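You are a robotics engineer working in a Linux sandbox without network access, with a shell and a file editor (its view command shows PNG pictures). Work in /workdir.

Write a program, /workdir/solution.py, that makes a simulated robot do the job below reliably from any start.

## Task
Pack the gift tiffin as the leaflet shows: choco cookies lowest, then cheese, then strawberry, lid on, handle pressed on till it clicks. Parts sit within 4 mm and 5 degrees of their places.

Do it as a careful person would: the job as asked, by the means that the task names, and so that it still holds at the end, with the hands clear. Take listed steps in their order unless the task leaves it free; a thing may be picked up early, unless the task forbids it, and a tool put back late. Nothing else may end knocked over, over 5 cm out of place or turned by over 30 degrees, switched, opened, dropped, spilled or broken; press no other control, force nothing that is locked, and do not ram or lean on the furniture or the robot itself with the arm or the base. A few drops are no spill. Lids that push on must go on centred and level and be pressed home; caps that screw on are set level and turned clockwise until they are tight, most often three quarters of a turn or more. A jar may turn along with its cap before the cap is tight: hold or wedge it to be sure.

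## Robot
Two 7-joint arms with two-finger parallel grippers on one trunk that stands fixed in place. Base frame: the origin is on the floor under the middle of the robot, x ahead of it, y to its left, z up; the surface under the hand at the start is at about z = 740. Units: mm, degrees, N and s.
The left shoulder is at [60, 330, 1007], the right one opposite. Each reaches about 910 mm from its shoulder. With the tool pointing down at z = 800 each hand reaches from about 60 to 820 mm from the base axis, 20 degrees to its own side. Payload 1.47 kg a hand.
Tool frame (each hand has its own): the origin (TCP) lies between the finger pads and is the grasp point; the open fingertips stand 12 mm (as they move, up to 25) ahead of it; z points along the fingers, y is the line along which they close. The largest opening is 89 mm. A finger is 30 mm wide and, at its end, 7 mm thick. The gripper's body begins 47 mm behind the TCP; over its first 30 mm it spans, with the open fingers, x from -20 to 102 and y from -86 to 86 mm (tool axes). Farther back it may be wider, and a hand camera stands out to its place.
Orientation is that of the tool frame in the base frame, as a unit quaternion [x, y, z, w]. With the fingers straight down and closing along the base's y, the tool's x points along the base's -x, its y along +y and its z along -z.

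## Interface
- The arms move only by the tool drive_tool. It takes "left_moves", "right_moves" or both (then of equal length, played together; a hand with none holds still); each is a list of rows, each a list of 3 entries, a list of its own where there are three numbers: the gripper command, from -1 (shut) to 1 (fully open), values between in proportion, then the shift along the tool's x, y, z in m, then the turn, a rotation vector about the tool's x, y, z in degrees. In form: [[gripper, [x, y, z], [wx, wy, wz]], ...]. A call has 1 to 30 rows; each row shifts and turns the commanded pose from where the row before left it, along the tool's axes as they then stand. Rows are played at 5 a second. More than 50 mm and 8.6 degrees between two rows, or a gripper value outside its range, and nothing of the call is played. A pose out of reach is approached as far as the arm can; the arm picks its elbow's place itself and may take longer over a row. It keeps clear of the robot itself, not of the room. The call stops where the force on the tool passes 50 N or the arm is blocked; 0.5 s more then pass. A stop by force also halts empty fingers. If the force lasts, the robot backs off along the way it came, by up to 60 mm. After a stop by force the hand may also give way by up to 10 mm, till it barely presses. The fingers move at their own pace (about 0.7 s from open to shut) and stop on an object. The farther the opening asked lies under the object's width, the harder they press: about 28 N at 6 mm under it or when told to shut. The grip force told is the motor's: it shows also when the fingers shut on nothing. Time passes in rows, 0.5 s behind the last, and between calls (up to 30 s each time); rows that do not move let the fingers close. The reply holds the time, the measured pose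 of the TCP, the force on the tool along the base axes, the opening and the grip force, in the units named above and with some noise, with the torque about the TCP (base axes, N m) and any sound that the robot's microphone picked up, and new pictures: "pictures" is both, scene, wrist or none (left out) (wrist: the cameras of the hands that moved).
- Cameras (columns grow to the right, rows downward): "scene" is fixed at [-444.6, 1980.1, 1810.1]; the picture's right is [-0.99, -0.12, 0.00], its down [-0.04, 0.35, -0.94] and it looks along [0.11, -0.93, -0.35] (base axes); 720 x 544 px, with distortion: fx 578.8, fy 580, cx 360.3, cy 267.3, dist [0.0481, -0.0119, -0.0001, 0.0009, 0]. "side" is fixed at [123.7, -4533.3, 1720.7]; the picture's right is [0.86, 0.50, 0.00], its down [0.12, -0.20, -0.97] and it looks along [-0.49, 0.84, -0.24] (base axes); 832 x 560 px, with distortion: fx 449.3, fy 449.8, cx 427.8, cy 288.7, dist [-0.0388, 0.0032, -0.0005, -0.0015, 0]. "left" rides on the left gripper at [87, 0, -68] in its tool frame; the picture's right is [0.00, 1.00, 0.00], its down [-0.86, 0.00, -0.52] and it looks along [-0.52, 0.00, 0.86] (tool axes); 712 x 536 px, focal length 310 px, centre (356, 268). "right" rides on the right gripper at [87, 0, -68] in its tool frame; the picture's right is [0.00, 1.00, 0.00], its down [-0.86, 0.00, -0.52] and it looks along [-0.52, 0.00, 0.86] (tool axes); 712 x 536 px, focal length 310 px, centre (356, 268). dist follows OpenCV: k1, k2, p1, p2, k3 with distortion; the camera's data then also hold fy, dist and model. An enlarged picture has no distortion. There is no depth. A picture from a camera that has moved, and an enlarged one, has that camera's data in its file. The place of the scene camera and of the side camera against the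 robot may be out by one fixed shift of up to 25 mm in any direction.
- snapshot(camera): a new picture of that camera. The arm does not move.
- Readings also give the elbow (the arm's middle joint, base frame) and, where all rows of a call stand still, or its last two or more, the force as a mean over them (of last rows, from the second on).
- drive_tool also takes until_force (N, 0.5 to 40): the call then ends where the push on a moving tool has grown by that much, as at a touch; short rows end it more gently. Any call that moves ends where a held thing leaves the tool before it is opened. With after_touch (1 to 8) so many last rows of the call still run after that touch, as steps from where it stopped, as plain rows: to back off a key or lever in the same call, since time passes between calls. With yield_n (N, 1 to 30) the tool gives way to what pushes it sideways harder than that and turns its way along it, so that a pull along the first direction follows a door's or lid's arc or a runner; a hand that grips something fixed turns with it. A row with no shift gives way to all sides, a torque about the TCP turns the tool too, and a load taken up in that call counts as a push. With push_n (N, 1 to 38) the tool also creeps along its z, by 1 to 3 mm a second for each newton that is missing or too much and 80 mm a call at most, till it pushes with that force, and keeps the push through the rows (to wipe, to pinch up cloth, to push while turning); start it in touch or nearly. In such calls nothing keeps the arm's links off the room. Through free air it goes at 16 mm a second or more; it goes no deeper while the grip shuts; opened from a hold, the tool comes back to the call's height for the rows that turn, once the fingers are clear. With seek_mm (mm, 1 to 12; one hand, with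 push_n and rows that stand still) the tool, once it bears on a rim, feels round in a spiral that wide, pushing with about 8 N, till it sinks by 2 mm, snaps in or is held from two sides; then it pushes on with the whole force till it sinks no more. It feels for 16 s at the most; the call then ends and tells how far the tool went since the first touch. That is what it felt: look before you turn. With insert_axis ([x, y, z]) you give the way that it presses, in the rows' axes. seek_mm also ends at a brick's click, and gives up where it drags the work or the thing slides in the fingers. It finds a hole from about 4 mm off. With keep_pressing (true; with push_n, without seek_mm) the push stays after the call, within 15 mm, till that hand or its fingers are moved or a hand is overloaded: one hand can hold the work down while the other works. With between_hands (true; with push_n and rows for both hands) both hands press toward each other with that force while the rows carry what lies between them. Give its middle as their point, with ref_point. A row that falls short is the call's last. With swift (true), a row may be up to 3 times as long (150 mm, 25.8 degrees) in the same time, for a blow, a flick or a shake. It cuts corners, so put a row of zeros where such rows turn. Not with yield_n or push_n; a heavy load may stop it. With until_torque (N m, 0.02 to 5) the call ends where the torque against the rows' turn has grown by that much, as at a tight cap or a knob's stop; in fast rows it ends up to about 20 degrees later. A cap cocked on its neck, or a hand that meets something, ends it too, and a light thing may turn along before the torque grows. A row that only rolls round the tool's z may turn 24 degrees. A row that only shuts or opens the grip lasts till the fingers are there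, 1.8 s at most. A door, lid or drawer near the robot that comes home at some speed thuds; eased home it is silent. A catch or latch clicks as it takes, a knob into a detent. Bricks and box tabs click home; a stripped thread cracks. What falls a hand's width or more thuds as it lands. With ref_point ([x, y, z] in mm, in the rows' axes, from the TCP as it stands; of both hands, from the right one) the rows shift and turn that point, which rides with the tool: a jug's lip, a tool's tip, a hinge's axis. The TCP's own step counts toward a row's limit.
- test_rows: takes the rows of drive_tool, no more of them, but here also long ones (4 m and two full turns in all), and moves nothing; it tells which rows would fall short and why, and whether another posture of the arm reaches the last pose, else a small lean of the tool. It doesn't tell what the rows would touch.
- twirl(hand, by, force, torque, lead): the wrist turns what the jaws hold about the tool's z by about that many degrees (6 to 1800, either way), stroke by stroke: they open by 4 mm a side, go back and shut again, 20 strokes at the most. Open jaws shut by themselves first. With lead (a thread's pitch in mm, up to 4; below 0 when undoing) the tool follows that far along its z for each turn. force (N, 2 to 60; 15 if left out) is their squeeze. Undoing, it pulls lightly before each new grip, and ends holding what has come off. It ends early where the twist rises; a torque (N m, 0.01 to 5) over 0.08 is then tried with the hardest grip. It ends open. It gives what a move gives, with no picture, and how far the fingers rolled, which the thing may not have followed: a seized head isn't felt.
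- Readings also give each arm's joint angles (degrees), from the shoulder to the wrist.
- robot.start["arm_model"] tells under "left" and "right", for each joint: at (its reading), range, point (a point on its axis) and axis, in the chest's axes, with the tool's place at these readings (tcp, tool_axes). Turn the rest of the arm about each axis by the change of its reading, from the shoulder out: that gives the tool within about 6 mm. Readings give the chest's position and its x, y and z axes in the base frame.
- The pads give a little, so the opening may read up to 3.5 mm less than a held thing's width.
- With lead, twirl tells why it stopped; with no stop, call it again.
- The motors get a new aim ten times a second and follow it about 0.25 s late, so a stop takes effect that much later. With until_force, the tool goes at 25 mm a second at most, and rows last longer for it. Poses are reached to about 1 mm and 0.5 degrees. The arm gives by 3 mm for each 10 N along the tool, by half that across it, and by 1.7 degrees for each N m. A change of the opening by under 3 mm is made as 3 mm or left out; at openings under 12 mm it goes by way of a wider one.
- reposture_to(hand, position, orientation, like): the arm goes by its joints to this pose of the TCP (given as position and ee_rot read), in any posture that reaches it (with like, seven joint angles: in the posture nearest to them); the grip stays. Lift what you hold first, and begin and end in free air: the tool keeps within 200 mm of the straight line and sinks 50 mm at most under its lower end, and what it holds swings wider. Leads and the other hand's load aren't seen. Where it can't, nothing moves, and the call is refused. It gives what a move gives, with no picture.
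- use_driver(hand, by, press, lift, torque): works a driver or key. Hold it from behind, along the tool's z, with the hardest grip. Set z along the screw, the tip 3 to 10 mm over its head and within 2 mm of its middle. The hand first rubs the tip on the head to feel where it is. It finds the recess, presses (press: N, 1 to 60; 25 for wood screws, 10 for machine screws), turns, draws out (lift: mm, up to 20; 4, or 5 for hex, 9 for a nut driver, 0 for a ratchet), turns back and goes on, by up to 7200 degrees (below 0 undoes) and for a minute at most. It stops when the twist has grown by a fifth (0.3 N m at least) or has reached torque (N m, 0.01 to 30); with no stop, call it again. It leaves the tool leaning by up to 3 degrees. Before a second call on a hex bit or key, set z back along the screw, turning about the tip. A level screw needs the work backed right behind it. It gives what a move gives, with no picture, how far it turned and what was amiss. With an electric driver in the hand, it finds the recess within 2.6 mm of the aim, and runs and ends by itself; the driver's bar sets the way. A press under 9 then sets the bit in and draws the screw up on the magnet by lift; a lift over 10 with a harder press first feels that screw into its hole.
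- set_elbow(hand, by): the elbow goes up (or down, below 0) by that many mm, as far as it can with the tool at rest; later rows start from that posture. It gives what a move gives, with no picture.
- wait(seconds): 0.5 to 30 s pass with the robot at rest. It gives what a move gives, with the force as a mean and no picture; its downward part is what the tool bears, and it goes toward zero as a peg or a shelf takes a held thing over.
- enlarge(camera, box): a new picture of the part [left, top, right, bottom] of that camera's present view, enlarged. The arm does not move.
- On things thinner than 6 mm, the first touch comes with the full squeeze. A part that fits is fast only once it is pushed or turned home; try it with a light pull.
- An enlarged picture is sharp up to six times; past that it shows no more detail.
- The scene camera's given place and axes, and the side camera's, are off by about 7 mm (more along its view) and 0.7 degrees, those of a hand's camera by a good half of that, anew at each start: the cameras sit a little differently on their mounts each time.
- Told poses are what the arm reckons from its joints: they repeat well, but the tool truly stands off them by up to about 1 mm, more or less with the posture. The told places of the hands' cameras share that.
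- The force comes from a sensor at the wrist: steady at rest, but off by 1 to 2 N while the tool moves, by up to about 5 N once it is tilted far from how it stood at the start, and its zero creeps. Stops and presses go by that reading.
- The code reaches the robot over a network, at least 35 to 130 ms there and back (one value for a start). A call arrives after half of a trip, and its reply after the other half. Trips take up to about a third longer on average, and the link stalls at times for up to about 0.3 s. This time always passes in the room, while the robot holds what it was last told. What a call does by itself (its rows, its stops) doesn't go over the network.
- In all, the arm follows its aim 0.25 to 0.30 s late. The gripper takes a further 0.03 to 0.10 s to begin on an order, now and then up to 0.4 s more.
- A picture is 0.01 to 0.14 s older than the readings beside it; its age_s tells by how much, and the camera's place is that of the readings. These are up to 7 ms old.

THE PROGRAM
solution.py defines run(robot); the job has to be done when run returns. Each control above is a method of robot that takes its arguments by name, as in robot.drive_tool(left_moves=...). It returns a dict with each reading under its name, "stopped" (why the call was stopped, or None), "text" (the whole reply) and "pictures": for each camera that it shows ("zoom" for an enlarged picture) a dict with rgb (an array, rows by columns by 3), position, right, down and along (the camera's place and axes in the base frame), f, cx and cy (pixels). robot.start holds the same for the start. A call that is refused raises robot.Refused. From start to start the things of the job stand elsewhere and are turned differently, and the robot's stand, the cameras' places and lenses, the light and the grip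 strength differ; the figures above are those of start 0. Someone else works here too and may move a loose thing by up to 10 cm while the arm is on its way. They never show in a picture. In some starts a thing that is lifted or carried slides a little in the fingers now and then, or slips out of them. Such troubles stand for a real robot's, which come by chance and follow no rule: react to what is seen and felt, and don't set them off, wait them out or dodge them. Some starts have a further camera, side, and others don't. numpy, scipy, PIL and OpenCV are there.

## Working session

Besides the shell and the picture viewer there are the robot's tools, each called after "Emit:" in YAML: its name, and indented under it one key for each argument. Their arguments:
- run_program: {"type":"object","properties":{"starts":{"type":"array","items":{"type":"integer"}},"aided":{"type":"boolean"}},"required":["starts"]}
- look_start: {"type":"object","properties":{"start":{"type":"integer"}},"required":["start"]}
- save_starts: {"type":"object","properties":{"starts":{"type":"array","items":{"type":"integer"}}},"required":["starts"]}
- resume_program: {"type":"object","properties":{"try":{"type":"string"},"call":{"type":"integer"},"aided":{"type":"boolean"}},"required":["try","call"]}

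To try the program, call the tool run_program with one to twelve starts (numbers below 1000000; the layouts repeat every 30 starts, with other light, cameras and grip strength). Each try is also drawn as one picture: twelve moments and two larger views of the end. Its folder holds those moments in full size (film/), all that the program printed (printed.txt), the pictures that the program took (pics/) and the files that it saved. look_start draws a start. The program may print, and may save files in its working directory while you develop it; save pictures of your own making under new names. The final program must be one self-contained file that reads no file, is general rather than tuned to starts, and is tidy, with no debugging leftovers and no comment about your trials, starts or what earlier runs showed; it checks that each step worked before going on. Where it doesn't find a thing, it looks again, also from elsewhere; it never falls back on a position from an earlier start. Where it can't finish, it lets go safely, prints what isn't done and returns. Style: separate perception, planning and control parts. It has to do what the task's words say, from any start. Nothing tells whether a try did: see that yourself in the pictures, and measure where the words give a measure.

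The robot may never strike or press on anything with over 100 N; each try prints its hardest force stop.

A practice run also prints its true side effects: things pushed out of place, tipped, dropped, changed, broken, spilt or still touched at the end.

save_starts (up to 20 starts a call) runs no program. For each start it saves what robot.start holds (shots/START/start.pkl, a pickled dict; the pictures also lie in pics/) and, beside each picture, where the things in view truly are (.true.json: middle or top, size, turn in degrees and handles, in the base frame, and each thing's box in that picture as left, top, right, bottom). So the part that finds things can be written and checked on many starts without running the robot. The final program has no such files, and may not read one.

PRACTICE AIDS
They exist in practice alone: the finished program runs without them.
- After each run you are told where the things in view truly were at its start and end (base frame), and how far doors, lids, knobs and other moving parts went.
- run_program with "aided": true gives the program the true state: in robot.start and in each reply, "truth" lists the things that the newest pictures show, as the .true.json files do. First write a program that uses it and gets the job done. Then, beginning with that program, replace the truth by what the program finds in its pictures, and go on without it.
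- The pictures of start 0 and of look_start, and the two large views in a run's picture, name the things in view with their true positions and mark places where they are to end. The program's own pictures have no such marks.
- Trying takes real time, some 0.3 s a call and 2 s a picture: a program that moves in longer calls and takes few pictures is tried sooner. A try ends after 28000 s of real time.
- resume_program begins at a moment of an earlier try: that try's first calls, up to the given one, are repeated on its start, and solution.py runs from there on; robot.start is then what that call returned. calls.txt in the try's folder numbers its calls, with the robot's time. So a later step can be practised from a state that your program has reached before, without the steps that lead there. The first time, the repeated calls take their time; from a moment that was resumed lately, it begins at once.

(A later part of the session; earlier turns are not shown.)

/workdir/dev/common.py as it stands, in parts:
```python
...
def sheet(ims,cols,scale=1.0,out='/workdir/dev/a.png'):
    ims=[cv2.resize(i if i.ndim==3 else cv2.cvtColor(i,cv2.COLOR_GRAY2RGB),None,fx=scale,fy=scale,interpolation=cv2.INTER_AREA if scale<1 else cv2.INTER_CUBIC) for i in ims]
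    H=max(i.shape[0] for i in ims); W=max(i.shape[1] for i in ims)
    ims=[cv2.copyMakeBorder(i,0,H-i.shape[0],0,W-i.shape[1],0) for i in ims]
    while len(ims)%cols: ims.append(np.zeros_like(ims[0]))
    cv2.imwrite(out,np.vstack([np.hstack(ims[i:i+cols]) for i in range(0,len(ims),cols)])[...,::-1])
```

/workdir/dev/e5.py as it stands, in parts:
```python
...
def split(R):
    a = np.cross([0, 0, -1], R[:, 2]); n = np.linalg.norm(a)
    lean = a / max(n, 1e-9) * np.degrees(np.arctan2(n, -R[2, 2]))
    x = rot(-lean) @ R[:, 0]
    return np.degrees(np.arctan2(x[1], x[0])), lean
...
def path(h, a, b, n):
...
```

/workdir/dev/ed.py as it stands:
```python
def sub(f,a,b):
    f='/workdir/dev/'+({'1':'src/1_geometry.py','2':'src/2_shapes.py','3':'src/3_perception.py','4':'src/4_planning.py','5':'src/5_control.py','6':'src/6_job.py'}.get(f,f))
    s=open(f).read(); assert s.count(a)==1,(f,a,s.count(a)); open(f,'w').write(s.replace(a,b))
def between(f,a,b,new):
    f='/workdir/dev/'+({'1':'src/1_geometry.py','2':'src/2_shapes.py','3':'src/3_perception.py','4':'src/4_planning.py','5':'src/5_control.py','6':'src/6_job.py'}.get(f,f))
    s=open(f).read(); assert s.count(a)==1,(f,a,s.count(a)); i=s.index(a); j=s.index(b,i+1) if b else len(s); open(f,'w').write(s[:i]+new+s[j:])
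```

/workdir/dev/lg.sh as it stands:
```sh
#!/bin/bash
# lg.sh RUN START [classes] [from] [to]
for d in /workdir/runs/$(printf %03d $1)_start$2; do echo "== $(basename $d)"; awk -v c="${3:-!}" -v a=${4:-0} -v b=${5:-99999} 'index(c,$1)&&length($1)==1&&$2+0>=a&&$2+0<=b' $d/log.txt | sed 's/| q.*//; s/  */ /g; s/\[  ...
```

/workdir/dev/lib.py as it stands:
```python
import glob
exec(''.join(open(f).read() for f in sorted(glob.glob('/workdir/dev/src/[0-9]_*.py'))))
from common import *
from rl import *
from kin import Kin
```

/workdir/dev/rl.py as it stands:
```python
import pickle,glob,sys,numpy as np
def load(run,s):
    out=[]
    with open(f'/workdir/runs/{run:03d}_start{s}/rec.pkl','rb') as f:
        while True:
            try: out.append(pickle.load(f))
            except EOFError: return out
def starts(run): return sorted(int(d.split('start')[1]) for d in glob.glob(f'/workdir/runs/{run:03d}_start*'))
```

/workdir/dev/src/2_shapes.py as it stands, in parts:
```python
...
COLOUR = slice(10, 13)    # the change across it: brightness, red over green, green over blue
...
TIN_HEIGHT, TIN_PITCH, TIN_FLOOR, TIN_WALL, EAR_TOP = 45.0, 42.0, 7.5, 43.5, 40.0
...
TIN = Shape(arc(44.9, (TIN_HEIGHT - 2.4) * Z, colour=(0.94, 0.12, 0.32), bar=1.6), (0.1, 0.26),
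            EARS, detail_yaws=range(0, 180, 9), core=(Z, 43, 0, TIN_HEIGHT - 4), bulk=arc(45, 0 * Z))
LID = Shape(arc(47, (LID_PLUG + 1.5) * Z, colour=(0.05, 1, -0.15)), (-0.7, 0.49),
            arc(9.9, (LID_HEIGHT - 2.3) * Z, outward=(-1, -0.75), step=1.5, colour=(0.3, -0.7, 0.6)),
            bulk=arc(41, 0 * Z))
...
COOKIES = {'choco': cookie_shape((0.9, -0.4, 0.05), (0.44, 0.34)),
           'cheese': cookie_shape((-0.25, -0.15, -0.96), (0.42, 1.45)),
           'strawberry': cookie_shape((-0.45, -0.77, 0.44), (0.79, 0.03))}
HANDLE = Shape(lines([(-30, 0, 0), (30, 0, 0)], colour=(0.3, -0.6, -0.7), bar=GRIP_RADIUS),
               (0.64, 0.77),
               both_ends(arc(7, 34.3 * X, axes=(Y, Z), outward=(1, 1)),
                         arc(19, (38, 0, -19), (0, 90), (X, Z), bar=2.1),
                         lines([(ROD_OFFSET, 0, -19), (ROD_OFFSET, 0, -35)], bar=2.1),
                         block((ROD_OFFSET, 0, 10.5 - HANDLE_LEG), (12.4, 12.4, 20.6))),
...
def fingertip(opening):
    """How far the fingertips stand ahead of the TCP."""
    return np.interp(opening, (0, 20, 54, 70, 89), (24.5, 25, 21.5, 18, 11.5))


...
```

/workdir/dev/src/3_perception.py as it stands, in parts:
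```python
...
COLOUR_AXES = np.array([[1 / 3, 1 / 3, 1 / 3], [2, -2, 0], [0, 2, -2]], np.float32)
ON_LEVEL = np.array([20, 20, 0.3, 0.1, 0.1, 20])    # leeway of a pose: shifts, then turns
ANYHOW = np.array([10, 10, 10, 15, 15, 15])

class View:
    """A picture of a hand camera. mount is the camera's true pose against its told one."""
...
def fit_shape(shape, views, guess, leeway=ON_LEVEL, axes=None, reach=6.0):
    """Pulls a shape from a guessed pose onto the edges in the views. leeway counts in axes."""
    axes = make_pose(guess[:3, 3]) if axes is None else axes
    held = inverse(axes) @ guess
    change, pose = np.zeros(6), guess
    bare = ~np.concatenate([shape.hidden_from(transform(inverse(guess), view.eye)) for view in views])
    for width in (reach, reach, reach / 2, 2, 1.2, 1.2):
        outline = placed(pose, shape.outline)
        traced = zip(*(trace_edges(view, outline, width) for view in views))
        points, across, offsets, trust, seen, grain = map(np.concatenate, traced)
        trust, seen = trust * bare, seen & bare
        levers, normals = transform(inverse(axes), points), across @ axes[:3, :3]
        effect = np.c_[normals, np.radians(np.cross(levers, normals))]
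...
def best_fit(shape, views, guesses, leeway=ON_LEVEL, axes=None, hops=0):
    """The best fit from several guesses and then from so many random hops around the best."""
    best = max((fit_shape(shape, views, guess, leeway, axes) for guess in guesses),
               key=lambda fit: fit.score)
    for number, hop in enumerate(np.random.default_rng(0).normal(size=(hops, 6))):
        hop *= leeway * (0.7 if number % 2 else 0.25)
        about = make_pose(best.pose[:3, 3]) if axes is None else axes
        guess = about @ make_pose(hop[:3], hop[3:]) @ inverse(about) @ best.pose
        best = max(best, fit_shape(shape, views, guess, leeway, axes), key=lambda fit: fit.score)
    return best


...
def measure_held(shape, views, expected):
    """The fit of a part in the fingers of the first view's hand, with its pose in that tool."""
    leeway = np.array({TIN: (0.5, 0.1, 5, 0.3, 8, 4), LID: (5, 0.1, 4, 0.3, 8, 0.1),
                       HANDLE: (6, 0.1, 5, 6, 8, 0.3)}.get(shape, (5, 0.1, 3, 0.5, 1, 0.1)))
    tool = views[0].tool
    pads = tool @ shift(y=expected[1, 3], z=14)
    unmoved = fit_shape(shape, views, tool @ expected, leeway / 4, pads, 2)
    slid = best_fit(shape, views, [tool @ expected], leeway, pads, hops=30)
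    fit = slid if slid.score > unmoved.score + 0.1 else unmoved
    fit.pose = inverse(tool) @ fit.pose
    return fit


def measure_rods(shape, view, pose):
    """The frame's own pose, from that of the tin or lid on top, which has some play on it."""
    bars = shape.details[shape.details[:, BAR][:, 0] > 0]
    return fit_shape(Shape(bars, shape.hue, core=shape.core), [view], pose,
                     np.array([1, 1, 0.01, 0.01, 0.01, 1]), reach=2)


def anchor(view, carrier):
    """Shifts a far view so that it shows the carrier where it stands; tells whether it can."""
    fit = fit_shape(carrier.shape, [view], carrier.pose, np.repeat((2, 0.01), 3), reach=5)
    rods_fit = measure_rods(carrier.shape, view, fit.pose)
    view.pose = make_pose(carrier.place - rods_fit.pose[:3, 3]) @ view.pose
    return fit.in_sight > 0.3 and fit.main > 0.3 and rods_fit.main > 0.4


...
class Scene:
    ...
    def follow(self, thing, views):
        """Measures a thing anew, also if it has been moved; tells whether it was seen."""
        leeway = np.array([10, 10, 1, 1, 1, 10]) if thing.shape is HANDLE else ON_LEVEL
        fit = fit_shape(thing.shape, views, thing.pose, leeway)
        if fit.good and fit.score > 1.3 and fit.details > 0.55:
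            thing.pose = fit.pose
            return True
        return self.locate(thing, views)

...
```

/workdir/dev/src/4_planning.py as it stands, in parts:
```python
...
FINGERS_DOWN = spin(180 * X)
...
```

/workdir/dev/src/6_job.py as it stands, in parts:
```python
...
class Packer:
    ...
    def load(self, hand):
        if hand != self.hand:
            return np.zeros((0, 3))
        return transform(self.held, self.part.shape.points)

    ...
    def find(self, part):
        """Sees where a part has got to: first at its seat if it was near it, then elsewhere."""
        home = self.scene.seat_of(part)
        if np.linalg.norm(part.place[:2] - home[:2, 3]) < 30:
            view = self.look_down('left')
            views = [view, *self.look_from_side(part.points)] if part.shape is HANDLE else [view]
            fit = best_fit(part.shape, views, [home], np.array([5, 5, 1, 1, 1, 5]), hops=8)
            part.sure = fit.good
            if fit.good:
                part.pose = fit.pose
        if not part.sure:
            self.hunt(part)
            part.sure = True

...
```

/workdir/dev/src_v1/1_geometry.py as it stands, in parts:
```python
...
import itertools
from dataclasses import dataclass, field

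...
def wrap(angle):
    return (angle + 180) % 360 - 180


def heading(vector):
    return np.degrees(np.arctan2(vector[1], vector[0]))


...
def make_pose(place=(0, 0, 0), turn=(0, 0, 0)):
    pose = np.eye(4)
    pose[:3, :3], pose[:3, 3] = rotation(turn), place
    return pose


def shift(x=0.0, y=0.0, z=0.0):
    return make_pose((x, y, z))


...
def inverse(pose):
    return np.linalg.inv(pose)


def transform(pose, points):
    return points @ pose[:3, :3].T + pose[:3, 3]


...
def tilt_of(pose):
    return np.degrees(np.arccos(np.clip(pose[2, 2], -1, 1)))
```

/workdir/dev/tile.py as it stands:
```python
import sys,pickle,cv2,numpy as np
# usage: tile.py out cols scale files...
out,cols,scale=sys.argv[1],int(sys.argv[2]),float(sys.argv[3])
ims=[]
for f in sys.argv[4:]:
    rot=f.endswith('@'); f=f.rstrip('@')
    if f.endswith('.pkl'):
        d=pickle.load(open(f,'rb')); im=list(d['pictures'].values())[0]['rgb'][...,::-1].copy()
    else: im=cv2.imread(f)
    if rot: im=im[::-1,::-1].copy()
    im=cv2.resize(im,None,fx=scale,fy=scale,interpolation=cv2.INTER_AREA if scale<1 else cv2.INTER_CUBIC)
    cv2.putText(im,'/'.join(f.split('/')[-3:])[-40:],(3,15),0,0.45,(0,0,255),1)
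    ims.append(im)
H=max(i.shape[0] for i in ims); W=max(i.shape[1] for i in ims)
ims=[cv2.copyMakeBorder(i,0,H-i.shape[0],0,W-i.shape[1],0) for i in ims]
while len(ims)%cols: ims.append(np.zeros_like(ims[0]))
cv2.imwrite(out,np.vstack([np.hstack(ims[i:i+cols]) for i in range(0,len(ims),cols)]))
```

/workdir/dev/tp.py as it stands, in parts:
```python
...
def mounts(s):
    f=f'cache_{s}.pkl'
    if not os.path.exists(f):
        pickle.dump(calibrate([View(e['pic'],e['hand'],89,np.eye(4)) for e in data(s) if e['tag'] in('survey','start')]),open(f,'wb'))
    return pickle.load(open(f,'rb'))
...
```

```bash
cd /workdir/dev; ./lg.sh 13 32 '!>+.' 108 143 | grep -v '^\. .* t.*w 88' | cut -c1-140; ./lg.sh 13 35 '!>+.' 85 95| cut -c1-140; python tile.py a.png 2 1 $(ls ../runs/013_start32/o1[34]*_{anchor,held1,measure_rods}.jpg | head -4)
```

```text
== 013_start32
. 108 t260 drive l n4 [335. 134.9 824.2] e [0. 0. 0.] 0.0 F [0. 0.2 0.4] w 55.2 0.0 
. 109 t262 drive l n10 [334.4 135.1 864.4] e [-0.7 -0.1 0.2] 0.0 F [0.1 0. 0.1] w 55.2 0.1 
. 110 t265 drive l n9 [290.9 184.9 1047.9] e [-1.1 -0.8 0.2] 0.2 F [-0.1 -0.2 0.3] w 55.2 0.1 
+ 111 best find cheese 0.84 0.94 vis 0.71 hue 0.04 moved [0.6 -0. 1.4] tilt 1.6 ERR [0.7 -0.2 0.9] yaw 0.0 tilt 1.6/0
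+ 112 fit follow frame 0.95 0.84 vis 1.00 hue 0.04 moved [0.5 -0.4 0.1] ERR [0.6 -1.1 0.7] yaw 0.2 tilt 0.2/0
+ 112 fit measure_rods None 0.92 0.92 vis 1.00 hue 0.04 moved [-0.2 0.1 -0.] ERR [0.4 -0.9 0.7] yaw -0.0 tilt 0.2/0
> 112 pick left tin
+ 114 fit follow enamel tin 0.96 0.77 vis 1.00 hue 0.04 moved [0.3 0.3 -0.1] ERR [0.8 -0.3 0.5] yaw 0.0 tilt 0.0/0
. 115 t276 drive l n19 [325.2 343. 828.5] e [-0. -0.4 0.9] 0.5 F [0.1 0.2 0.3] w 25.7 0.2 
+ 116 fit follow enamel tin 0.96 0.93 vis 0.87 hue 0.06 moved [-0.7 0.7 0.] ERR [0. 0.5 0.5] yaw 0.1 tilt 0.0/0
. 117 t280 drive l n18 [324.3 344. 783.3] e [-0.2 -0.2 0.6] 0.5 F [-0.1 0. 0.2] w 25.7 0.2 
. 118 t282 drive l n4 [324.4 344. 783.4] e [-0.1 -0.2 0.7] 0.3 F [0.2 0.1 0.5] w 5.3 26.7 
. 119 t284 drive l n8 [323.7 344.1 853.2] e [-0.8 -0.1 0.5] 0.3 F [0.1 0. -0.9] w 5.3 26.2 
+ 120 held enamel tin 0.85 0.92 vis 0.63 hue 0.04 slid [-0.1 -0. -0.2] [0. 0.2 -0.] ERR [0.2 0.4 0.9] yaw 0.1 tilt 0.6/0
> 120 seat
. 121 t288 drive l n14 [359.7 168.9 984.7] e [-0.2 -0.7 -0.3] 0.2 F [0. 0. -0.7] w 5.3 26.2 
. 122 t290 drive l n5 [360. 169. 958.6] e [0.1 -0.6 0.2] 0.2 F [-0.1 0. -0.7] w 5.3 26.9 
+ 124 fit anchor frame 0.71 0.82 vis 1.00 hue 0.15 moved [0.4 -1.1 0.3] ERR [0.8 -2. 0.9] yaw -0.0 tilt 0.2/0
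+ 124 fit measure_rods None 0.98 0.98 vis 1.00 hue 0.13 moved [-0.2 -0.1 -0.] ERR [0.6 -2.1 0.9] yaw 0.3 tilt 0.2/0
+ 125 held enamel tin 0.75 0.78 vis 0.60 hue 0.02 slid [-1.1 1.1 1.3] [0.2 -0.2 -0.2] ERR [-1.9 -0.2 -0.9] yaw 0.1 tilt 0.0/0
+ 125 fit line_up frame 0.80 0.79 vis 0.50 hue 0.04 moved [-0.4 0.2 -0.] ERR [0.1 -0.7 0.7] yaw 0.9 tilt 0.2/0
. 126 t295 drive l n3 [361.2 169.8 955.5] e [-0.2 -0.1 0.] 0.4 F [0. 0. -0.6] w 5.3 26.8 
. 127 t297 drive l n8 [361.3 170.2 926.8] e [-0.1 0.3 0.1] 0.2 F [-0.1 0. -0.8] w 5.3 26.2 
. 128 t299 drive l n6 [361.4 169.5 917.] e [-0.1 -0.1 0.3] 0.2 F [-0.2 0. -0.9] w 5.3 26.9 
+ 129 t301 drive l n12 [361. 169.5 911.3] e [-0.6 -0.6 8.6] 0.2 F [-0.1 0.1 -1.] w 5.3 26.8 TOUCH 
! 129 TROUBLE the tin stopped 40 mm above the seat
> 129 recover tin
+ 130 t302 wait l n0 [361.1 169.4 911.4] e [0.1 -0.1 0.1] 0.0 F [-0.1 -0.1 -0.8] w 5.3 26.8 
. 131 t304 drive l n10 [361.6 169.7 985.3] e [0.6 0.2 0.3] 0.0 F [0. -0.1 -0.9] w 5.3 26.3 
> 131 seat
. 133 t310 drive l n8 [268.6 129.1 1047.2] e [-0. 0.4 -0.5] 0.3 F [0.2 0.1 -0.8] w 5.3 27.0 
+ 134 fit follow frame 0.93 0.75 vis 1.00 hue 0.04 moved [1.6 0.6 0.1] ERR [1. -0.3 0.7] yaw 0.2 tilt 0.2/0
+ 134 fit measure_rods None 0.90 0.90 vis 1.00 hue 0.20 moved [-0.3 0.2 -0.] ERR [0.7 -0.1 0.7] yaw 0.5 tilt 0.2/0
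. 135 t312 drive l n9 [362.4 170.8 984.6] e [0. -0.1 -0.4] 0.3 F [0.1 0. -0.6] w 5.3 26.5 
. 136 t314 drive l n5 [362.6 171.1 959.9] e [0.2 0.2 0.2] 0.3 F [0. 0. -0.4] w 5.3 26.7 
+ 138 fit anchor frame 0.76 0.77 vis 1.00 hue 0.15 moved [0.6 -0.6 -0.1] ERR [1.3 -0.8 0.6] yaw 0.5 tilt 0.2/0
+ 138 fit measure_rods None 0.98 0.98 vis 1.00 hue 0.13 moved [-0.7 0.1 -0.] ERR [0.6 -0.7 0.6] yaw -0.3 tilt 0.2/0
+ 139 held enamel tin 0.79 0.77 vis 0.59 hue 0.02 slid [-0.1 -0. -0.4] [-0. -0.2 -0.2] ERR [-1.1 -0.2 -0.6] yaw 0.5 tilt 0.6/0
+ 139 fit line_up frame 0.82 0.79 vis 0.48 hue 0.04 moved [-0.4 -0.4 0.] ERR [0.3 -0.6 0.7] yaw 0.2 tilt 0.2/0
. 140 t319 drive l n3 [362.8 171.1 956.8] e [0.4 0.2 0.] 0.2 F [0.1 -0.2 -0.6] w 5.3 27.2 
. 141 t322 drive l n9 [362.8 171.3 925.7] e [0.4 0.4 -0.6] 0.3 F [0. -0.1 -0.7] w 5.3 26.8 
. 142 t323 drive l n6 [362.8 170.6 915.7] e [0.7 0.1 -0.6] 0.3 F [0. -0.2 -0.4] w 5.3 26.1 
+ 143 t326 drive l n12 [361.6 170.7 908.8] e [-0.1 -0.1 6.5] 0.3 F [-1.1 0.1 0.2] w 5.3 26.5 TOUCH 
! 143 TROUBLE the tin stopped 38 mm above the seat
> 143 recover tin
== 013_start35
. 85 t196 drive l n5 [432.9 180. 958.2] e [-0.5 -0.6 -0.6] 0.4 F [-0.3 -0.3 -0.9] w 5.2 26.9 
. 86 t200 drive r n13 [427.6 -141. 1079.5] e [0.5 0.2 -0.5] 0.1 F [0.1 -0.2 0.2] w 88.8 0.0 
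+ 87 fit anchor frame 0.77 0.91 vis 1.00 hue 0.04 moved [-1.2 -0.6 1.4] ERR [-0.9 -0.6 1.4] yaw -0.7 tilt 0.1/0
+ 87 fit measure_rods None 0.98 0.98 vis 1.00 hue 0.07 moved [-0. -0. 0.] ERR [-0.9 -0.7 1.4] yaw -0.6 tilt 0.1/0
+ 88 held enamel tin 0.55 0.76 vis 0.62 hue 0.05 slid [1.2 -0. 1.7] [0. -0.6 -1.6] ERR [-0.8 0.2 -0.5] yaw 1.1 tilt 0.7/0
+ 88 fit line_up frame 0.76 0.84 vis 0.67 hue 0.07 moved [-0.4 -0.3 -0.] ERR [-0.2 -0.4 -0.1] yaw -0.2 tilt 0.1/0
. 89 t202 drive l n3 [432.7 180.7 955.9] e [0.5 -0.6 0.2] 0.3 F [-0.2 -0.1 -0.7] w 5.2 26.6 
. 90 t204 drive l n8 [431.7 181.1 927.3] e [-0.5 -0.2 -0.2] 0.3 F [-0.1 -0.3 -0.8] w 5.2 26.7 
. 91 t206 drive l n6 [432.3 181.3 916.8] e [-0.4 -0.2 -0.7] 0.1 F [0.1 0.2 -0.9] w 5.2 26.4 
. 92 t209 drive l n12 [432.4 181.2 902.9] e [-0.2 -0.2 -0.6] 0.1 F [0.2 0.3 -0.4] w 5.2 26.8 
. 93 t213 drive l n16 [431.8 181.6 838.7] e [-0.6 0.1 0.2] 0.1 F [0. -0.1 -0.6] w 5.2 27.0 
+ 94 t214 drive l n17 [431.9 181.3 837.2] e [-0.8 0.1 12.7] 0.2 F [-0.3 0.3 0.7] w 5.2 27.1 TOUCH 
! 94 TROUBLE the tin stopped 7 mm above the seat
> 94 recover tin
+ 95 t216 wait l n0 [431.9 181.3 837.2] e [-0. 0. -0.] 0.0 F [0.1 0. 0.6] w 5.2 26.6 
```

View /workdir/dev/a.png

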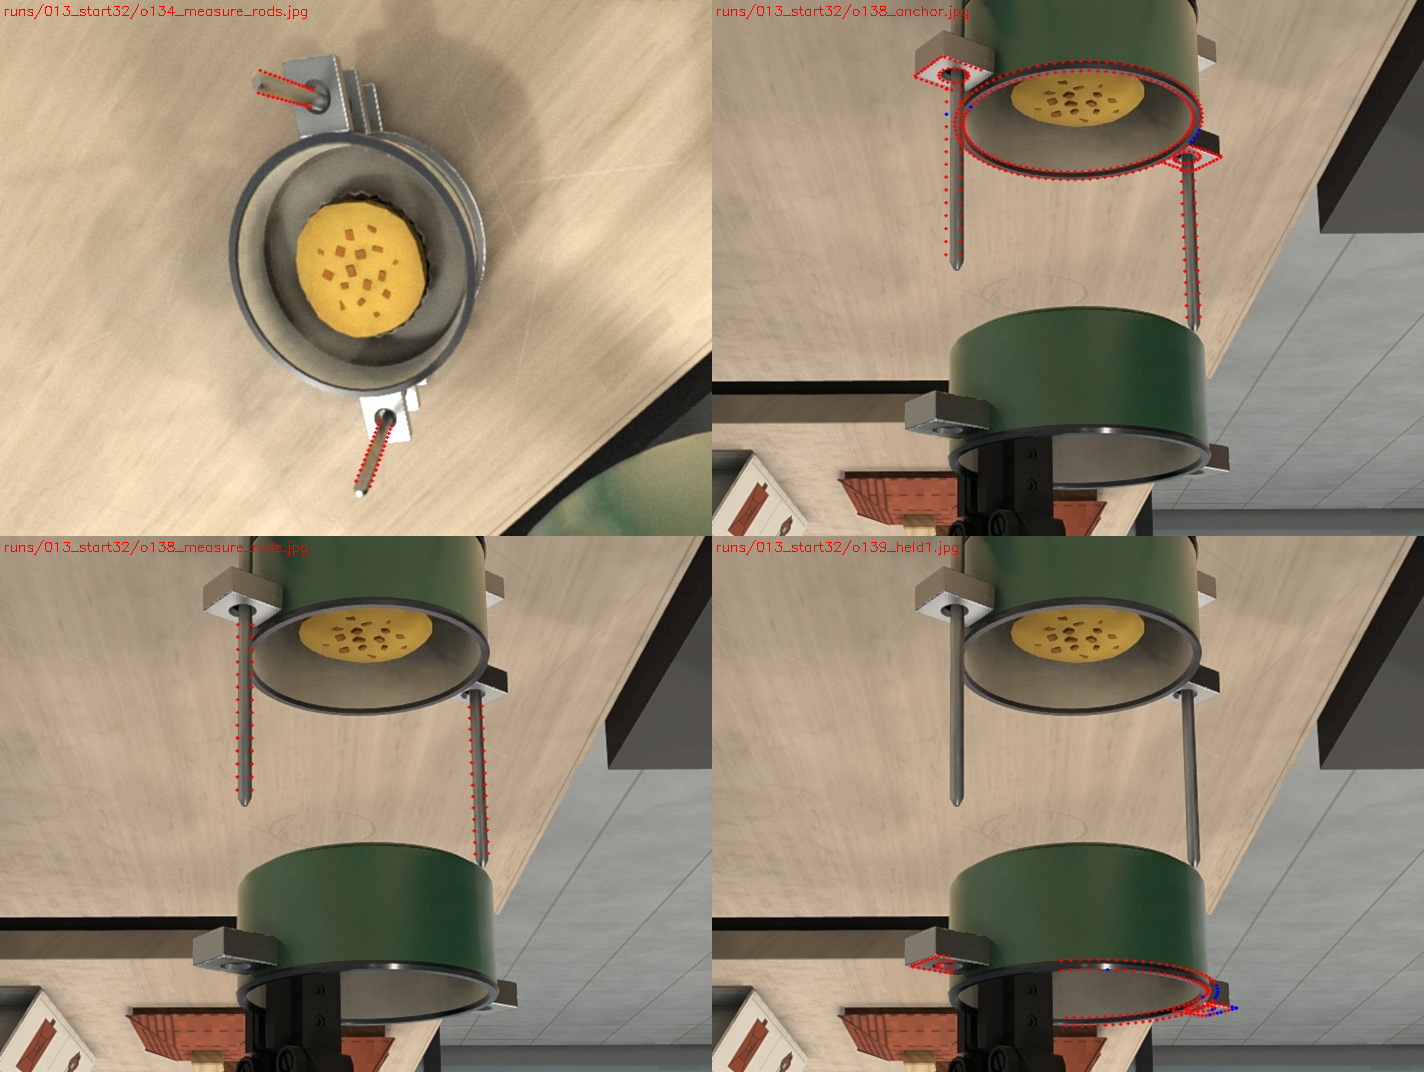

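```bash
cd /workdir/dev; ./lg.sh 13 32 '!>+' 285 | cut -c1-140; ./lg.sh 13 35 '!>+.' 236 266| cut -c1-140; python tile.py a.png 2 1 $(ls ../runs/013_start32/o3*_held1.jpg ../runs/013_start35/o2[345]*_held1.jpg ../runs/013_start32/o32*_find.jpg ../runs/013_start35/o26*_anchor.jpg| head -4)
```

```text
== 013_start32
+ 285 fit follow carrying 0.73 0.89 vis 1.00 hue 0.04 moved [0. 0.2 -0.] ERR [0.9 -0.3 0.2] yaw -0.1 tilt 105.4/106
+ 289 held carrying 0.94 0.89 vis 0.65 hue 0.08 slid [0.1 -0. 0.5] [0.5 0. 0.] ERR [0.4 0.2 -0.1] yaw 0.0 tilt 105.6/106
> 289 hand_over
+ 292 held carrying 0.93 0.89 vis 0.62 hue 0.17 slid [-0.3 0. 0.2] [0. -0.1 0.] ERR [1.4 -0.7 -0.2] yaw -0.5 tilt 65.7/66
> 300 seat
+ 304 fit anchor frame 0.47 0.81 vis 1.00 hue 0.38 moved [-1.2 -1.3 0.6] ERR [1.6 -2.1 1.4] yaw -0.3 tilt 0.4/0
+ 304 fit measure_rods None 0.96 0.96 vis 1.00 hue 0.55 moved [-0.1 -0. -0.] ERR [1.5 -2.1 1.4] yaw -0.0 tilt 0.4/0
+ 305 held carrying 0.89 0.77 vis 0.30 hue 0.07 slid [0.9 -0. 1.3] [0.9 0.2 0.] ERR [1.1 -1.1 -1.] yaw -0.0 tilt 0.8/0
+ 305 fit line_up frame 0.96 0.88 vis 0.80 hue 0.04 moved [-0.6 -0.1 -0.1] ERR [2.2 -0.9 0.7] yaw 0.3 tilt 0.4/0
+ 309 t651 drive l n23 [332.5 142.4 961.3] e [-0.3 0.4 4.5] 0.2 F [-0.8 0.2 1.] w 17.5 28.3 TOUCH 
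! 314 t657 drive l n3 [331.9 142.4 959.7] e [1.6 -1.2 8.2] 0.3 F [-4.2 2.6 15.1] w 17.5 27.8 heard: snap 
+ 322 fit anchor frame 0.51 0.68 vis 1.00 hue 0.35 moved [-0.5 0.2 -0.1] ERR [1.3 -0.6 0.7] yaw -0.3 tilt 0.4/0
+ 322 fit measure_rods None 0.60 0.60 vis 1.00 hue 0.54 moved [-0.3 -0. -0.] ERR [1.1 -0.6 0.7] yaw -0.1 tilt 0.4/0
+ 322 best find carrying 0.88 0.77 vis 1.00 hue 0.07 moved [-1.6 0.3 -1.1] tilt 0.5 ERR [0.9 -0.6 -1.6] yaw -0.3 tilt 0.5/0
== 013_start35
. 236 t519 drive r n13 [426.3 -141.6 1080.] e [-0.5 0.4 0.] 0.1 F [0.3 0. 0.2] w 29.6 0.1 
+ 237 fit anchor frame 0.69 0.84 vis 1.00 hue 0.27 moved [0. 0. 0.4] ERR [-1.1 0.2 2.1] yaw -0.0 tilt 0.2/0
+ 237 fit measure_rods None 0.99 0.99 vis 1.00 hue 0.87 moved [0.1 0. -0.] ERR [-1.1 0.2 2.1] yaw -0.2 tilt 0.2/0
+ 238 held carrying 0.96 0.81 vis 0.26 hue 0.18 slid [0.3 0. 0.9] [0. -0.1 0.] ERR [-0.5 0.2 -0.3] yaw 0.0 tilt 0.7/0
+ 238 fit line_up frame 0.95 0.72 vis 0.78 hue 0.07 moved [-0.2 -0.2 0.] ERR [-1.3 -0.1 1.8] yaw 0.4 tilt 0.2/0
. 239 t522 drive l n3 [444.9 225.1 984.5] e [0.3 -0.2 0.3] 0.2 F [0.1 0.2 -0.3] w 17.6 28.0 
. 240 t523 drive l n5 [445. 225.1 980.4] e [0.4 -0.2 0.1] 0.2 F [0.2 -0.1 -0.3] w 17.6 28.3 
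. 241 t525 drive l n5 [443.8 225.6 975.8] e [-0.4 0.2 0.5] 0.2 F [0. -0.4 -0.5] w 17.6 27.7 
+ 242 t530 drive l n23 [444.9 225.4 959.9] e [-0.1 0.3 4.6] 0.1 F [0.6 -0.1 0.5] w 17.6 28.0 TOUCH 
. 243 t531 drive l n3 [445.3 225.2 959.9] e [0.3 -0.2 2.] 0.0 F [0.3 0. 3.6] w 17.6 27.9 
. 244 t532 drive l n3 [445.8 225.1 959.9] e [0.7 -0.3 4.] 0.0 F [-1.7 0.4 7.6] w 17.6 27.8 
. 245 t533 drive l n3 [445.7 225.2 959.8] e [1. -0.3 5.9] 0.2 F [-1.5 0.2 10.5] w 17.6 27.7 
. 246 t535 drive l n3 [445.7 225.3 959.8] e [1.3 -0.2 7.9] 0.2 F [-3. 0.5 14.] w 17.6 28.2 
. 247 t536 drive l n3 [445.6 225.2 959.7] e [1.8 -0.4 9.2] 0.4 F [-2. 1. 15.8] w 17.6 28.3 
. 248 t537 drive l n3 [445.5 225.1 959.6] e [2.1 -0.7 9.9] 0.4 F [-2.6 1.6 17.2] w 17.6 27.6 
. 249 t539 drive l n6 [445.5 225.3 960.] e [0. 0.2 0.4] 0.3 F [0. -0.2 0.8] w 17.6 27.7 
. 250 t540 drive l n4 [445.5 225.3 960.] e [0. 0.1 0.3] 0.2 F [0.2 0. 0.1] w 30.4 0.0 
. 251 t543 drive l n11 [447.6 229.4 999.] e [-0.1 -0.1 -0.5] 0.1 F [-0.1 0. -0.1] w 30.4 0.1 
. 252 t545 drive l n4 [447.6 229.4 998.9] e [-0.1 -0.1 -0.6] 0.1 F [-0.1 -0.1 -0.1] w 0.0 19.8 
+ 253 t552 drive l n30 [454.8 218. 979.4] e [0.3 -0.1 3.2] 0.3 F [-0.1 0.1 0.7] w 0.0 21.8 TOUCH 
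. 254 t553 drive l n3 [454.8 218.2 979.3] e [0. 0.2 1.9] 0.2 F [-0.2 -0.7 3.4] w 0.0 21.7 
. 255 t554 drive l n3 [454.8 217.7 979.1] e [0.1 -0.2 3.7] 0.2 F [-0.4 1.1 6.7] w 0.0 22.4 
. 256 t555 drive l n3 [455. 217.8 979.] e [0.3 -0.3 5.6] 0.2 F [-2.4 -0.3 10.4] w 0.0 22.2 
. 257 t556 drive l n3 [455. 217.7 978.9] e [0.8 -0.3 7.5] 0.3 F [-2.3 0.4 13.3] w 0.0 22.1 
. 258 t558 drive l n3 [455.1 217.7 979.] e [1.4 -0.4 9.6] 0.3 F [-3.9 1.3 17.] w 0.0 22.4 
. 259 t559 drive l n3 [455. 217.8 978.9] e [2.1 -0.6 11.5] 0.6 F [-2.4 1. 19.2] w 0.0 22.1 
! 260 t560 drive l n3 [454.5 217.7 977.9] e [2. -0.9 12.5] 0.5 F [-2.8 1. 21.1] w 0.0 22.5 heard: snap 
. 261 t562 drive l n7 [454.5 217.7 978.1] e [0. 0. 0.2] 0.1 F [-0.1 0.1 2.7] w 0.0 22.3 
. 262 t564 drive l n9 [454.7 218.6 1009.1] e [0.2 0.5 -0.1] 0.4 F [0.2 0.2 -0.2] w 0.0 20.6 
. 263 t568 drive r n14 [399.6 -539.5 1080.4] e [-0.4 0.5 0.4] 0.1 F [0.4 0.3 0.1] w 29.6 0.0 
. 264 t570 drive l n6 [441.5 282.6 1057.1] e [-0.7 0.3 0.2] 0.4 F [-0.2 0.1 -0.3] w 0.0 20.0 
. 266 t573 drive r n13 [426.3 -141.9 1079.6] e [-0.5 0.1 -0.4] 0.3 F [0.2 0. 0.4] w 29.6 0.1 
```

View /workdir/dev/a.png

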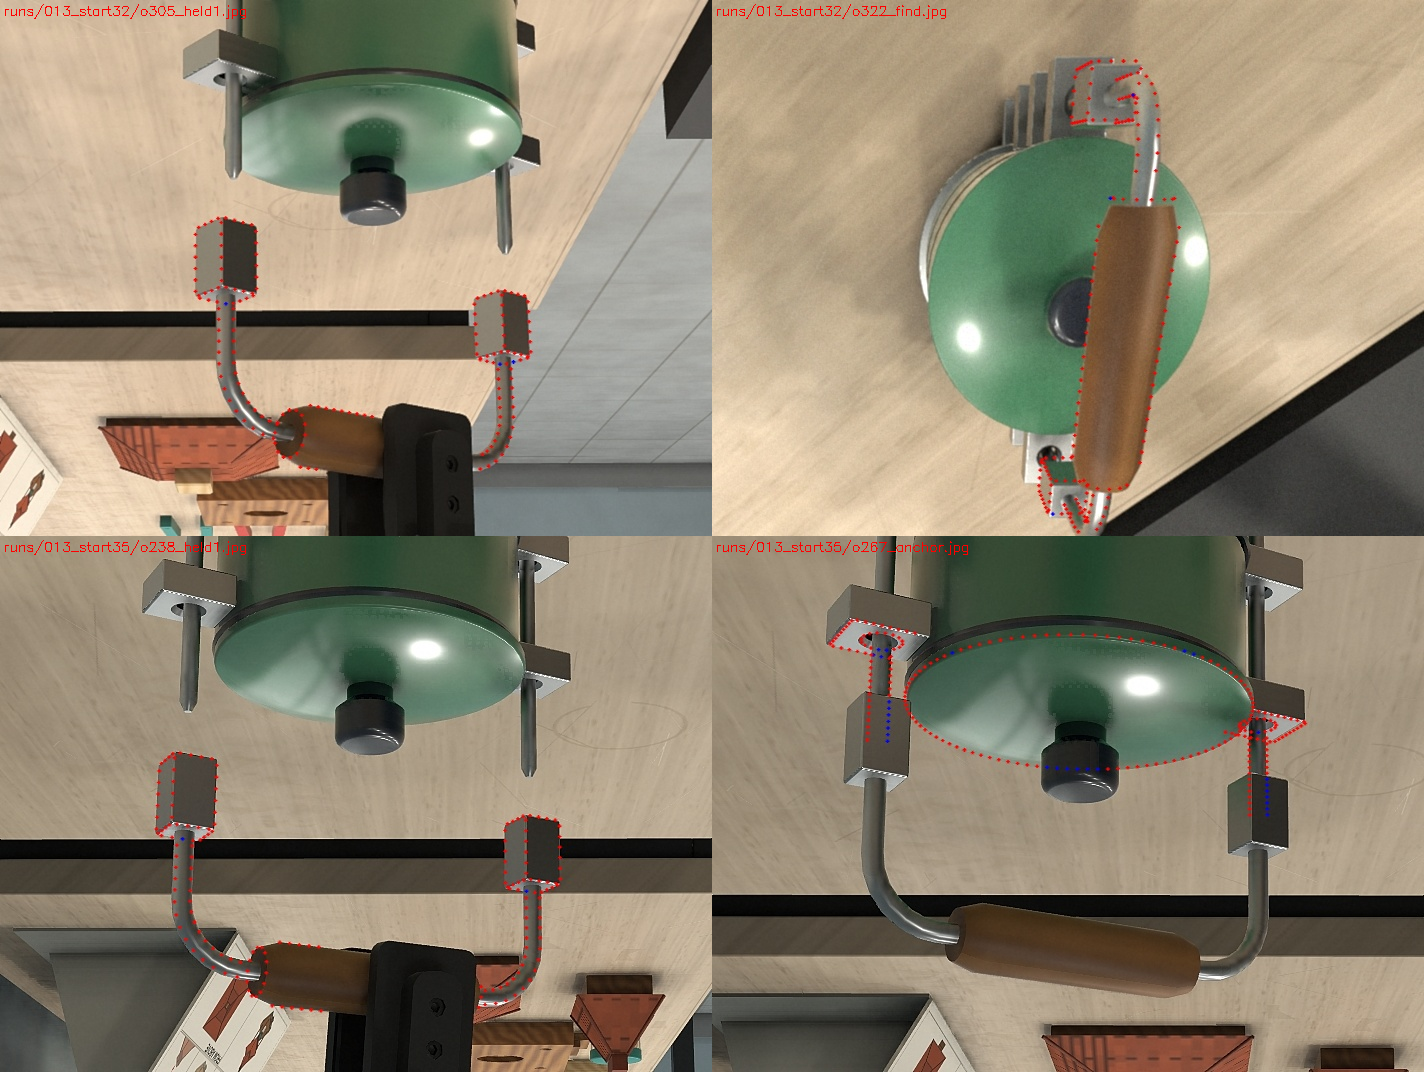

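```bash
cd /workdir/dev; cat > bh.py <<'E'
from lib import *
import sys,os
def cases(runs):
    out=[]
    for run in runs:
      for s in starts(run):
        R=load(run,s); M=pickle.load(open(f'/workdir/runs/{run:03d}_start{s}/mounts.pkl','rb')); last=None
        for i,(n,k,r) in enumerate(R):
            if isinstance(r,str): continue
            if 'left_position' in r: last=r
            if n=='snapshot' and k['camera']=='left' and last['left_gripper_force']>4:
                w=last['left_grip_width']; v=View(r['pictures']['left'],'left',w,M['left'])
                t=min(r['truth'],key=lambda t:np.linalg.norm(t['centre']-v.tool[:3,3]-[0,0,-20]))
                out.append((run,s,i,r['pictures']['left'],w,M['left'],t))
    return out
if __name__=='__main__':
  if not os.path.exists('held.pkl'): pickle.dump(cases([12,13]),open('held.pkl','wb'))
  C=pickle.load(open('held.pkl','rb')); E={}
  for run,s,i,p,w,M,t in C:
    v=View(p,'left',w,M); c=transform(inverse(v.tool),np.array(t['centre']))
    if 'enamel tin' in t['name']: S,h,key=TIN,22.5,'tin'; exp=shift(0,43.5*np.sign(c[1]),TIN_HEIGHT-27+fingertip(5))@FINGERS_DOWN
    elif 'cookie' in t['name']: key=t['name'].split()[0]; S,h=COOKIES[key],13.7; exp=shift(z=7+fingertip(53.5))@FINGERS_DOWN
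    elif 'lid' in t['name']: S,h,key=LID,16.5,'lid'; exp=shift(z=42.5)@FINGERS_DOWN
    else: continue
    if key not in sys.argv[1]: continue
    exp=shift(z=.7)@exp
    if len(sys.argv)>2:
        g=np.random.default_rng(i); exp=shift(z=14)@make_pose((0 if S is TIN else g.uniform(-5,5),0,g.uniform(-7,7)),g.uniform(-6,6)*Y*(S in (TIN,LID)))@shift(z=-14)@exp
    f=measure_held(S,[v],exp); e=transform(f.pose,h*Z)-c; P=v.tool@f.pose
    row=np.r_[e,wrap(2*(heading(P[:,0])-t['yaw']))/2*(S is TIN),tilt_of(P)-t['tilt'],f.main,f.details]
    E.setdefault(key,[]).append(row)
    if np.abs(row[:5]).max()>2: print(run,s,i,key,row,'true-nominal',c-transform(exp,h*Z))
  for k,A in E.items(): print(k,len(A),np.mean(A,0),np.std(A,0),np.min(A,0)[-2:])
E
python - <<'E'
from ed import *
sub('3',"ON_LEVEL = np.array([20, 20, 0.3, 0.1, 0.1, 20])    # leeway of a pose: shifts, then turns\nANYHOW = np.array([10, 10, 10, 15, 15, 15])","ON_LEVEL = (20, 20, 0, 0, 0, 20)    # leeway of a pose: shifts, then turns\nANYHOW = (10, 10, 10, 15, 15, 15)")
sub('3',"    held = inverse(axes) @ guess\n","    held, leeway = inverse(axes) @ guess, np.maximum(leeway, 1e-3)\n")
sub('3',"hop *= leeway * (0.7 if number % 2 else 0.25)","hop *= np.multiply(leeway, 0.7 if number % 2 else 0.25)")
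between('3',"    leeway = np.array({TIN: (0.5","    tool = views","""    leeway = np.array({TIN: (0.3, 0, 5, 0.1, 8, 3), LID: (5, 0, 4, 0.1, 8, 0),
                       HANDLE: (6, 0.1, 5, 6, 8, 0.3)}.get(shape, (5, 0, 4, 0, 0, 0)))
""")
sub('3',"np.array([1, 1, 0.01, 0.01, 0.01, 1])","(1, 1, 0, 0, 0, 1)")
sub('3',"np.repeat((2, 0.01), 3)","(2, 2, 2, 0, 0, 0)")
sub('3',"leeway = np.array([10, 10, 1, 1, 1, 10]) if","leeway = (10, 10, 1, 1, 1, 10) if")
sub('6',"np.array([5, 5, 1, 1, 1, 5])","(5, 5, 1, 1, 1, 5)")
E
(python bh.py tin,lid > o1.txt &  python bh.py choco,cheese,strawberry > o2.txt; wait); cat o1.txt o2.txt
```

```text
tin 75 [-0.41  0.23 -0.66 -0.05  0.24  0.82  0.91] [0.52 0.38 0.59 0.37 0.43 0.08 0.02] [0.63 0.82]
lid 18 [-0.42  0.23  0.05  0.    0.12  0.94  0.95] [0.54 0.34 0.69 0.   0.45 0.02 0.04] [0.88 0.85]
12 35 102 cheese [-0.33  0.73 -0.16  0.   -2.45  0.71  0.83] true-nominal [ 0.37 -0.73  0.71]
12 36 49 choco [ 4.94  0.2  -6.13 -0.    0.12  0.39  0.94] true-nominal [-0.23 -0.2  -0.5 ]
12 36 67 choco [ 0.22  0.26  0.02 -0.   -3.    0.82  0.79] true-nominal [-0.45 -0.26  1.15]
13 35 130 cheese [-0.44  0.12 -0.02  0.   -3.56  0.62  0.74] true-nominal [ 0.84 -0.12  0.17]
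choco 22 [ 0.24  0.23  0.26  0.   -0.09  0.74  0.9 ] [1.1  0.34 1.5  0.   0.82 0.21 0.03] [0.24 0.79]
cheese 18 [ 0.34  0.33  0.03  0.   -0.22  0.88  0.91] [0.68 0.29 0.63 0.   1.08 0.08 0.05] [0.62 0.74]
strawberry 18 [ 0.41  0.21  0.    0.   -0.05  0.89  0.91] [0.58 0.26 0.61 0.   0.48 0.05 0.04] [0.76 0.79]
```

```bash
cd /workdir/dev; (python bh.py tin,lid 1 > o1.txt &  python bh.py choco,cheese,strawberry 1 > o2.txt; wait); cat o1.txt o2.txt | cut -c1-130
```

```text
tin 75 [-0.6   0.23 -0.73 -0.02  0.15  0.82  0.92] [0.48 0.38 0.61 0.32 0.4  0.08 0.02] [0.64 0.85]
lid 18 [-0.35  0.23 -0.12  0.    0.26  0.94  0.96] [0.54 0.33 0.7  0.   0.55 0.02 0.02] [0.9  0.92]
12 31 51 choco [ 2.37 -0.03 -3.35 -0.   -0.05  0.5   0.92] true-nominal [-3.8   0.03  3.39]
12 33 90 cheese [-1.04  0.2   2.4   0.    0.57  0.93  0.88] true-nominal [ 1.91 -0.2  -2.34]
12 35 98 cheese [-4.25  0.7  17.57  0.    0.3   0.4   0.83] true-nominal [-4.39 -0.7  -4.98]
12 35 102 cheese [-0.82  0.73  0.39  0.   -2.45  0.73  0.86] true-nominal [ 3.77 -0.73 -0.49]
12 36 47 choco [-3.6   0.09  5.57 -0.    0.66  0.36  0.81] true-nominal [-2.54 -0.09 -3.81]
12 36 49 choco [ 5.01  0.2  -6.22 -0.    0.12  0.4   0.94] true-nominal [ 1.14 -0.2  -1.8 ]
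12 36 67 choco [-0.93  0.26  1.01 -0.   -3.    0.87  0.84] true-nominal [ 0.4  -0.26  6.38]
13 32 243 strawberry [ 2.11  0.71 -1.43  0.    0.    0.91  0.95] true-nominal [-0.64 -0.71 -6.01]
13 35 130 cheese [ 0.26  0.12 -0.7   0.   -3.56  0.62  0.74] true-nominal [ 1.31 -0.12  6.08]
choco 22 [-0.15  0.23  0.7   0.   -0.09  0.76  0.9 ] [1.5  0.34 2.06 0.   0.82 0.2  0.03] [0.36 0.81]
cheese 18 [ 0.03  0.33  1.12  0.   -0.22  0.86  0.9 ] [1.3  0.29 4.1  0.   1.08 0.14 0.05] [0.4  0.74]
strawberry 18 [ 0.57  0.21 -0.13  0.   -0.05  0.9   0.92] [0.63 0.26 0.77 0.   0.48 0.05 0.04] [0.77 0.8 ]
```

```bash
cd /workdir/dev; python - <<'E'
from lib import *
C=pickle.load(open('held.pkl','rb'))
ims=[p['rgb'][230:430,230:480] for run,s,i,p,w,M,t in C if (run,s,i) in [(12,36,47),(12,36,49),(12,31,51),(12,35,98),(13,35,130),(13,32,243)]]
sheet(ims,3,1.7)
E
```

```text
(no output)
```

View /workdir/dev/a.png

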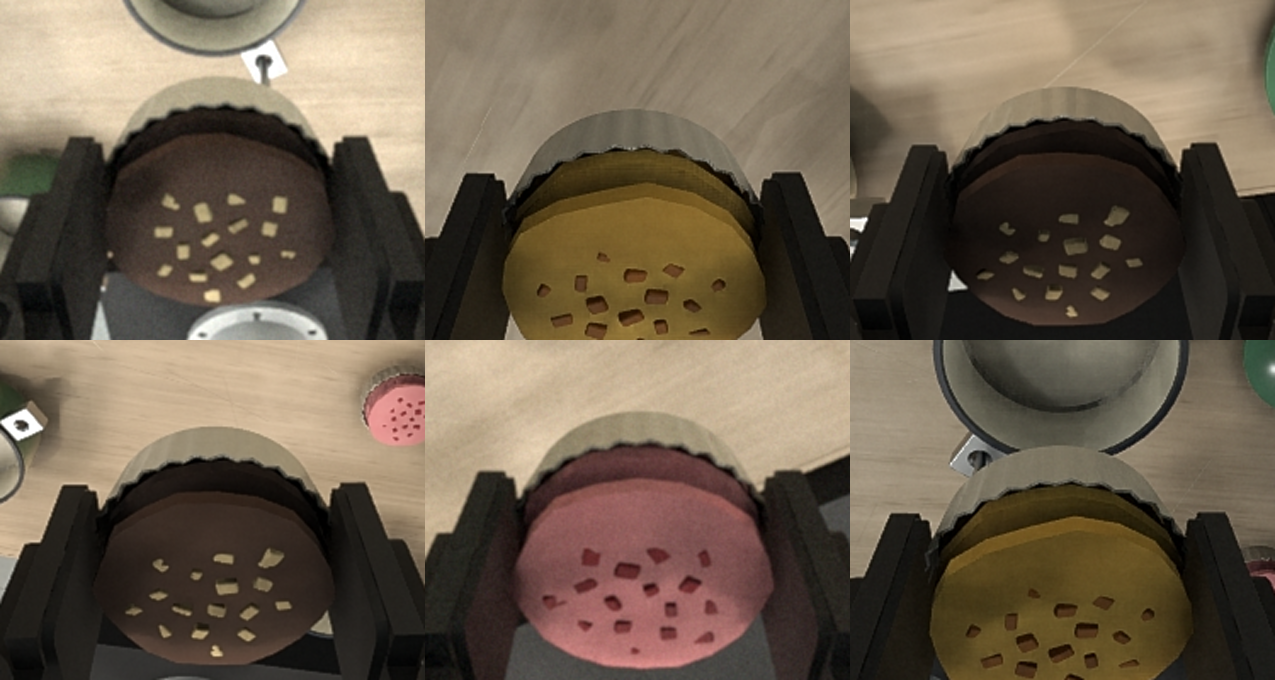

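```bash
cd /workdir/dev; python - <<'E'
from ed import *
sub('3',"""    tool = views[0].tool
""","""    if shape in COOKIES.values():    # held up, they stand before any background
        shape = replace(shape, main=np.c_[shape.main[:, :COLOUR.start], 0 * shape.main[:, COLOUR]])
    tool = views[0].tool
""")
sub('3',"fit = slid if slid.score > unmoved.score + 0.1 else unmoved","fit = slid if slid.main > 0.55 and slid.score > unmoved.score + 0.1 else unmoved")
sub('1',"dataclass, field","dataclass, field, replace")
E
(python bh.py choco,cheese,strawberry > o1.txt &  python bh.py choco,cheese,strawberry 1 > o2.txt; wait); cat o1.txt o2.txt | cut -c1-130
```

```text
12 35 102 cheese [-0.23  0.73 -0.37  0.   -2.45  0.64  0.83] true-nominal [ 0.37 -0.73  0.71]
12 36 67 choco [ 0.22  0.26  0.01 -0.   -3.    0.82  0.79] true-nominal [-0.45 -0.26  1.15]
13 35 130 cheese [-0.46  0.12  0.06  0.   -3.56  0.64  0.75] true-nominal [ 0.84 -0.12  0.17]
choco 22 [ 0.09  0.23  0.44  0.   -0.09  0.92  0.9 ] [0.38 0.34 0.55 0.   0.82 0.04 0.03] [0.82 0.79]
cheese 18 [ 0.33  0.33  0.05  0.   -0.22  0.89  0.91] [0.66 0.29 0.61 0.   1.08 0.09 0.05] [0.64 0.75]
strawberry 18 [ 0.4   0.21  0.03  0.   -0.05  0.92  0.92] [0.57 0.26 0.54 0.   0.48 0.04 0.04] [0.82 0.8 ]
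12 33 90 cheese [-1.01  0.2   2.34  0.    0.57  0.92  0.88] true-nominal [ 1.91 -0.2  -2.34]
12 35 98 cheese [4.4  0.7  5.06 0.   0.3  0.5  0.54] true-nominal [-4.39 -0.7  -4.98]
12 35 102 cheese [-0.87  0.73  0.47  0.   -2.45  0.63  0.86] true-nominal [ 3.77 -0.73 -0.49]
12 36 67 choco [-0.92  0.26  1.   -0.   -3.    0.87  0.84] true-nominal [ 0.4  -0.26  6.38]
13 35 130 cheese [ 0.19  0.12 -0.57  0.   -3.56  0.64  0.74] true-nominal [ 1.31 -0.12  6.08]
choco 22 [-0.16  0.23  0.69  0.   -0.09  0.93  0.91] [0.49 0.34 0.61 0.   0.82 0.03 0.02] [0.85 0.84]
cheese 18 [ 0.51  0.33  0.46  0.   -0.22  0.86  0.88] [1.19 0.29 1.41 0.   1.08 0.13 0.1 ] [0.5  0.54]
strawberry 18 [ 0.49  0.21 -0.05  0.   -0.05  0.92  0.92] [0.63 0.26 0.67 0.   0.48 0.04 0.04] [0.82 0.79]
```

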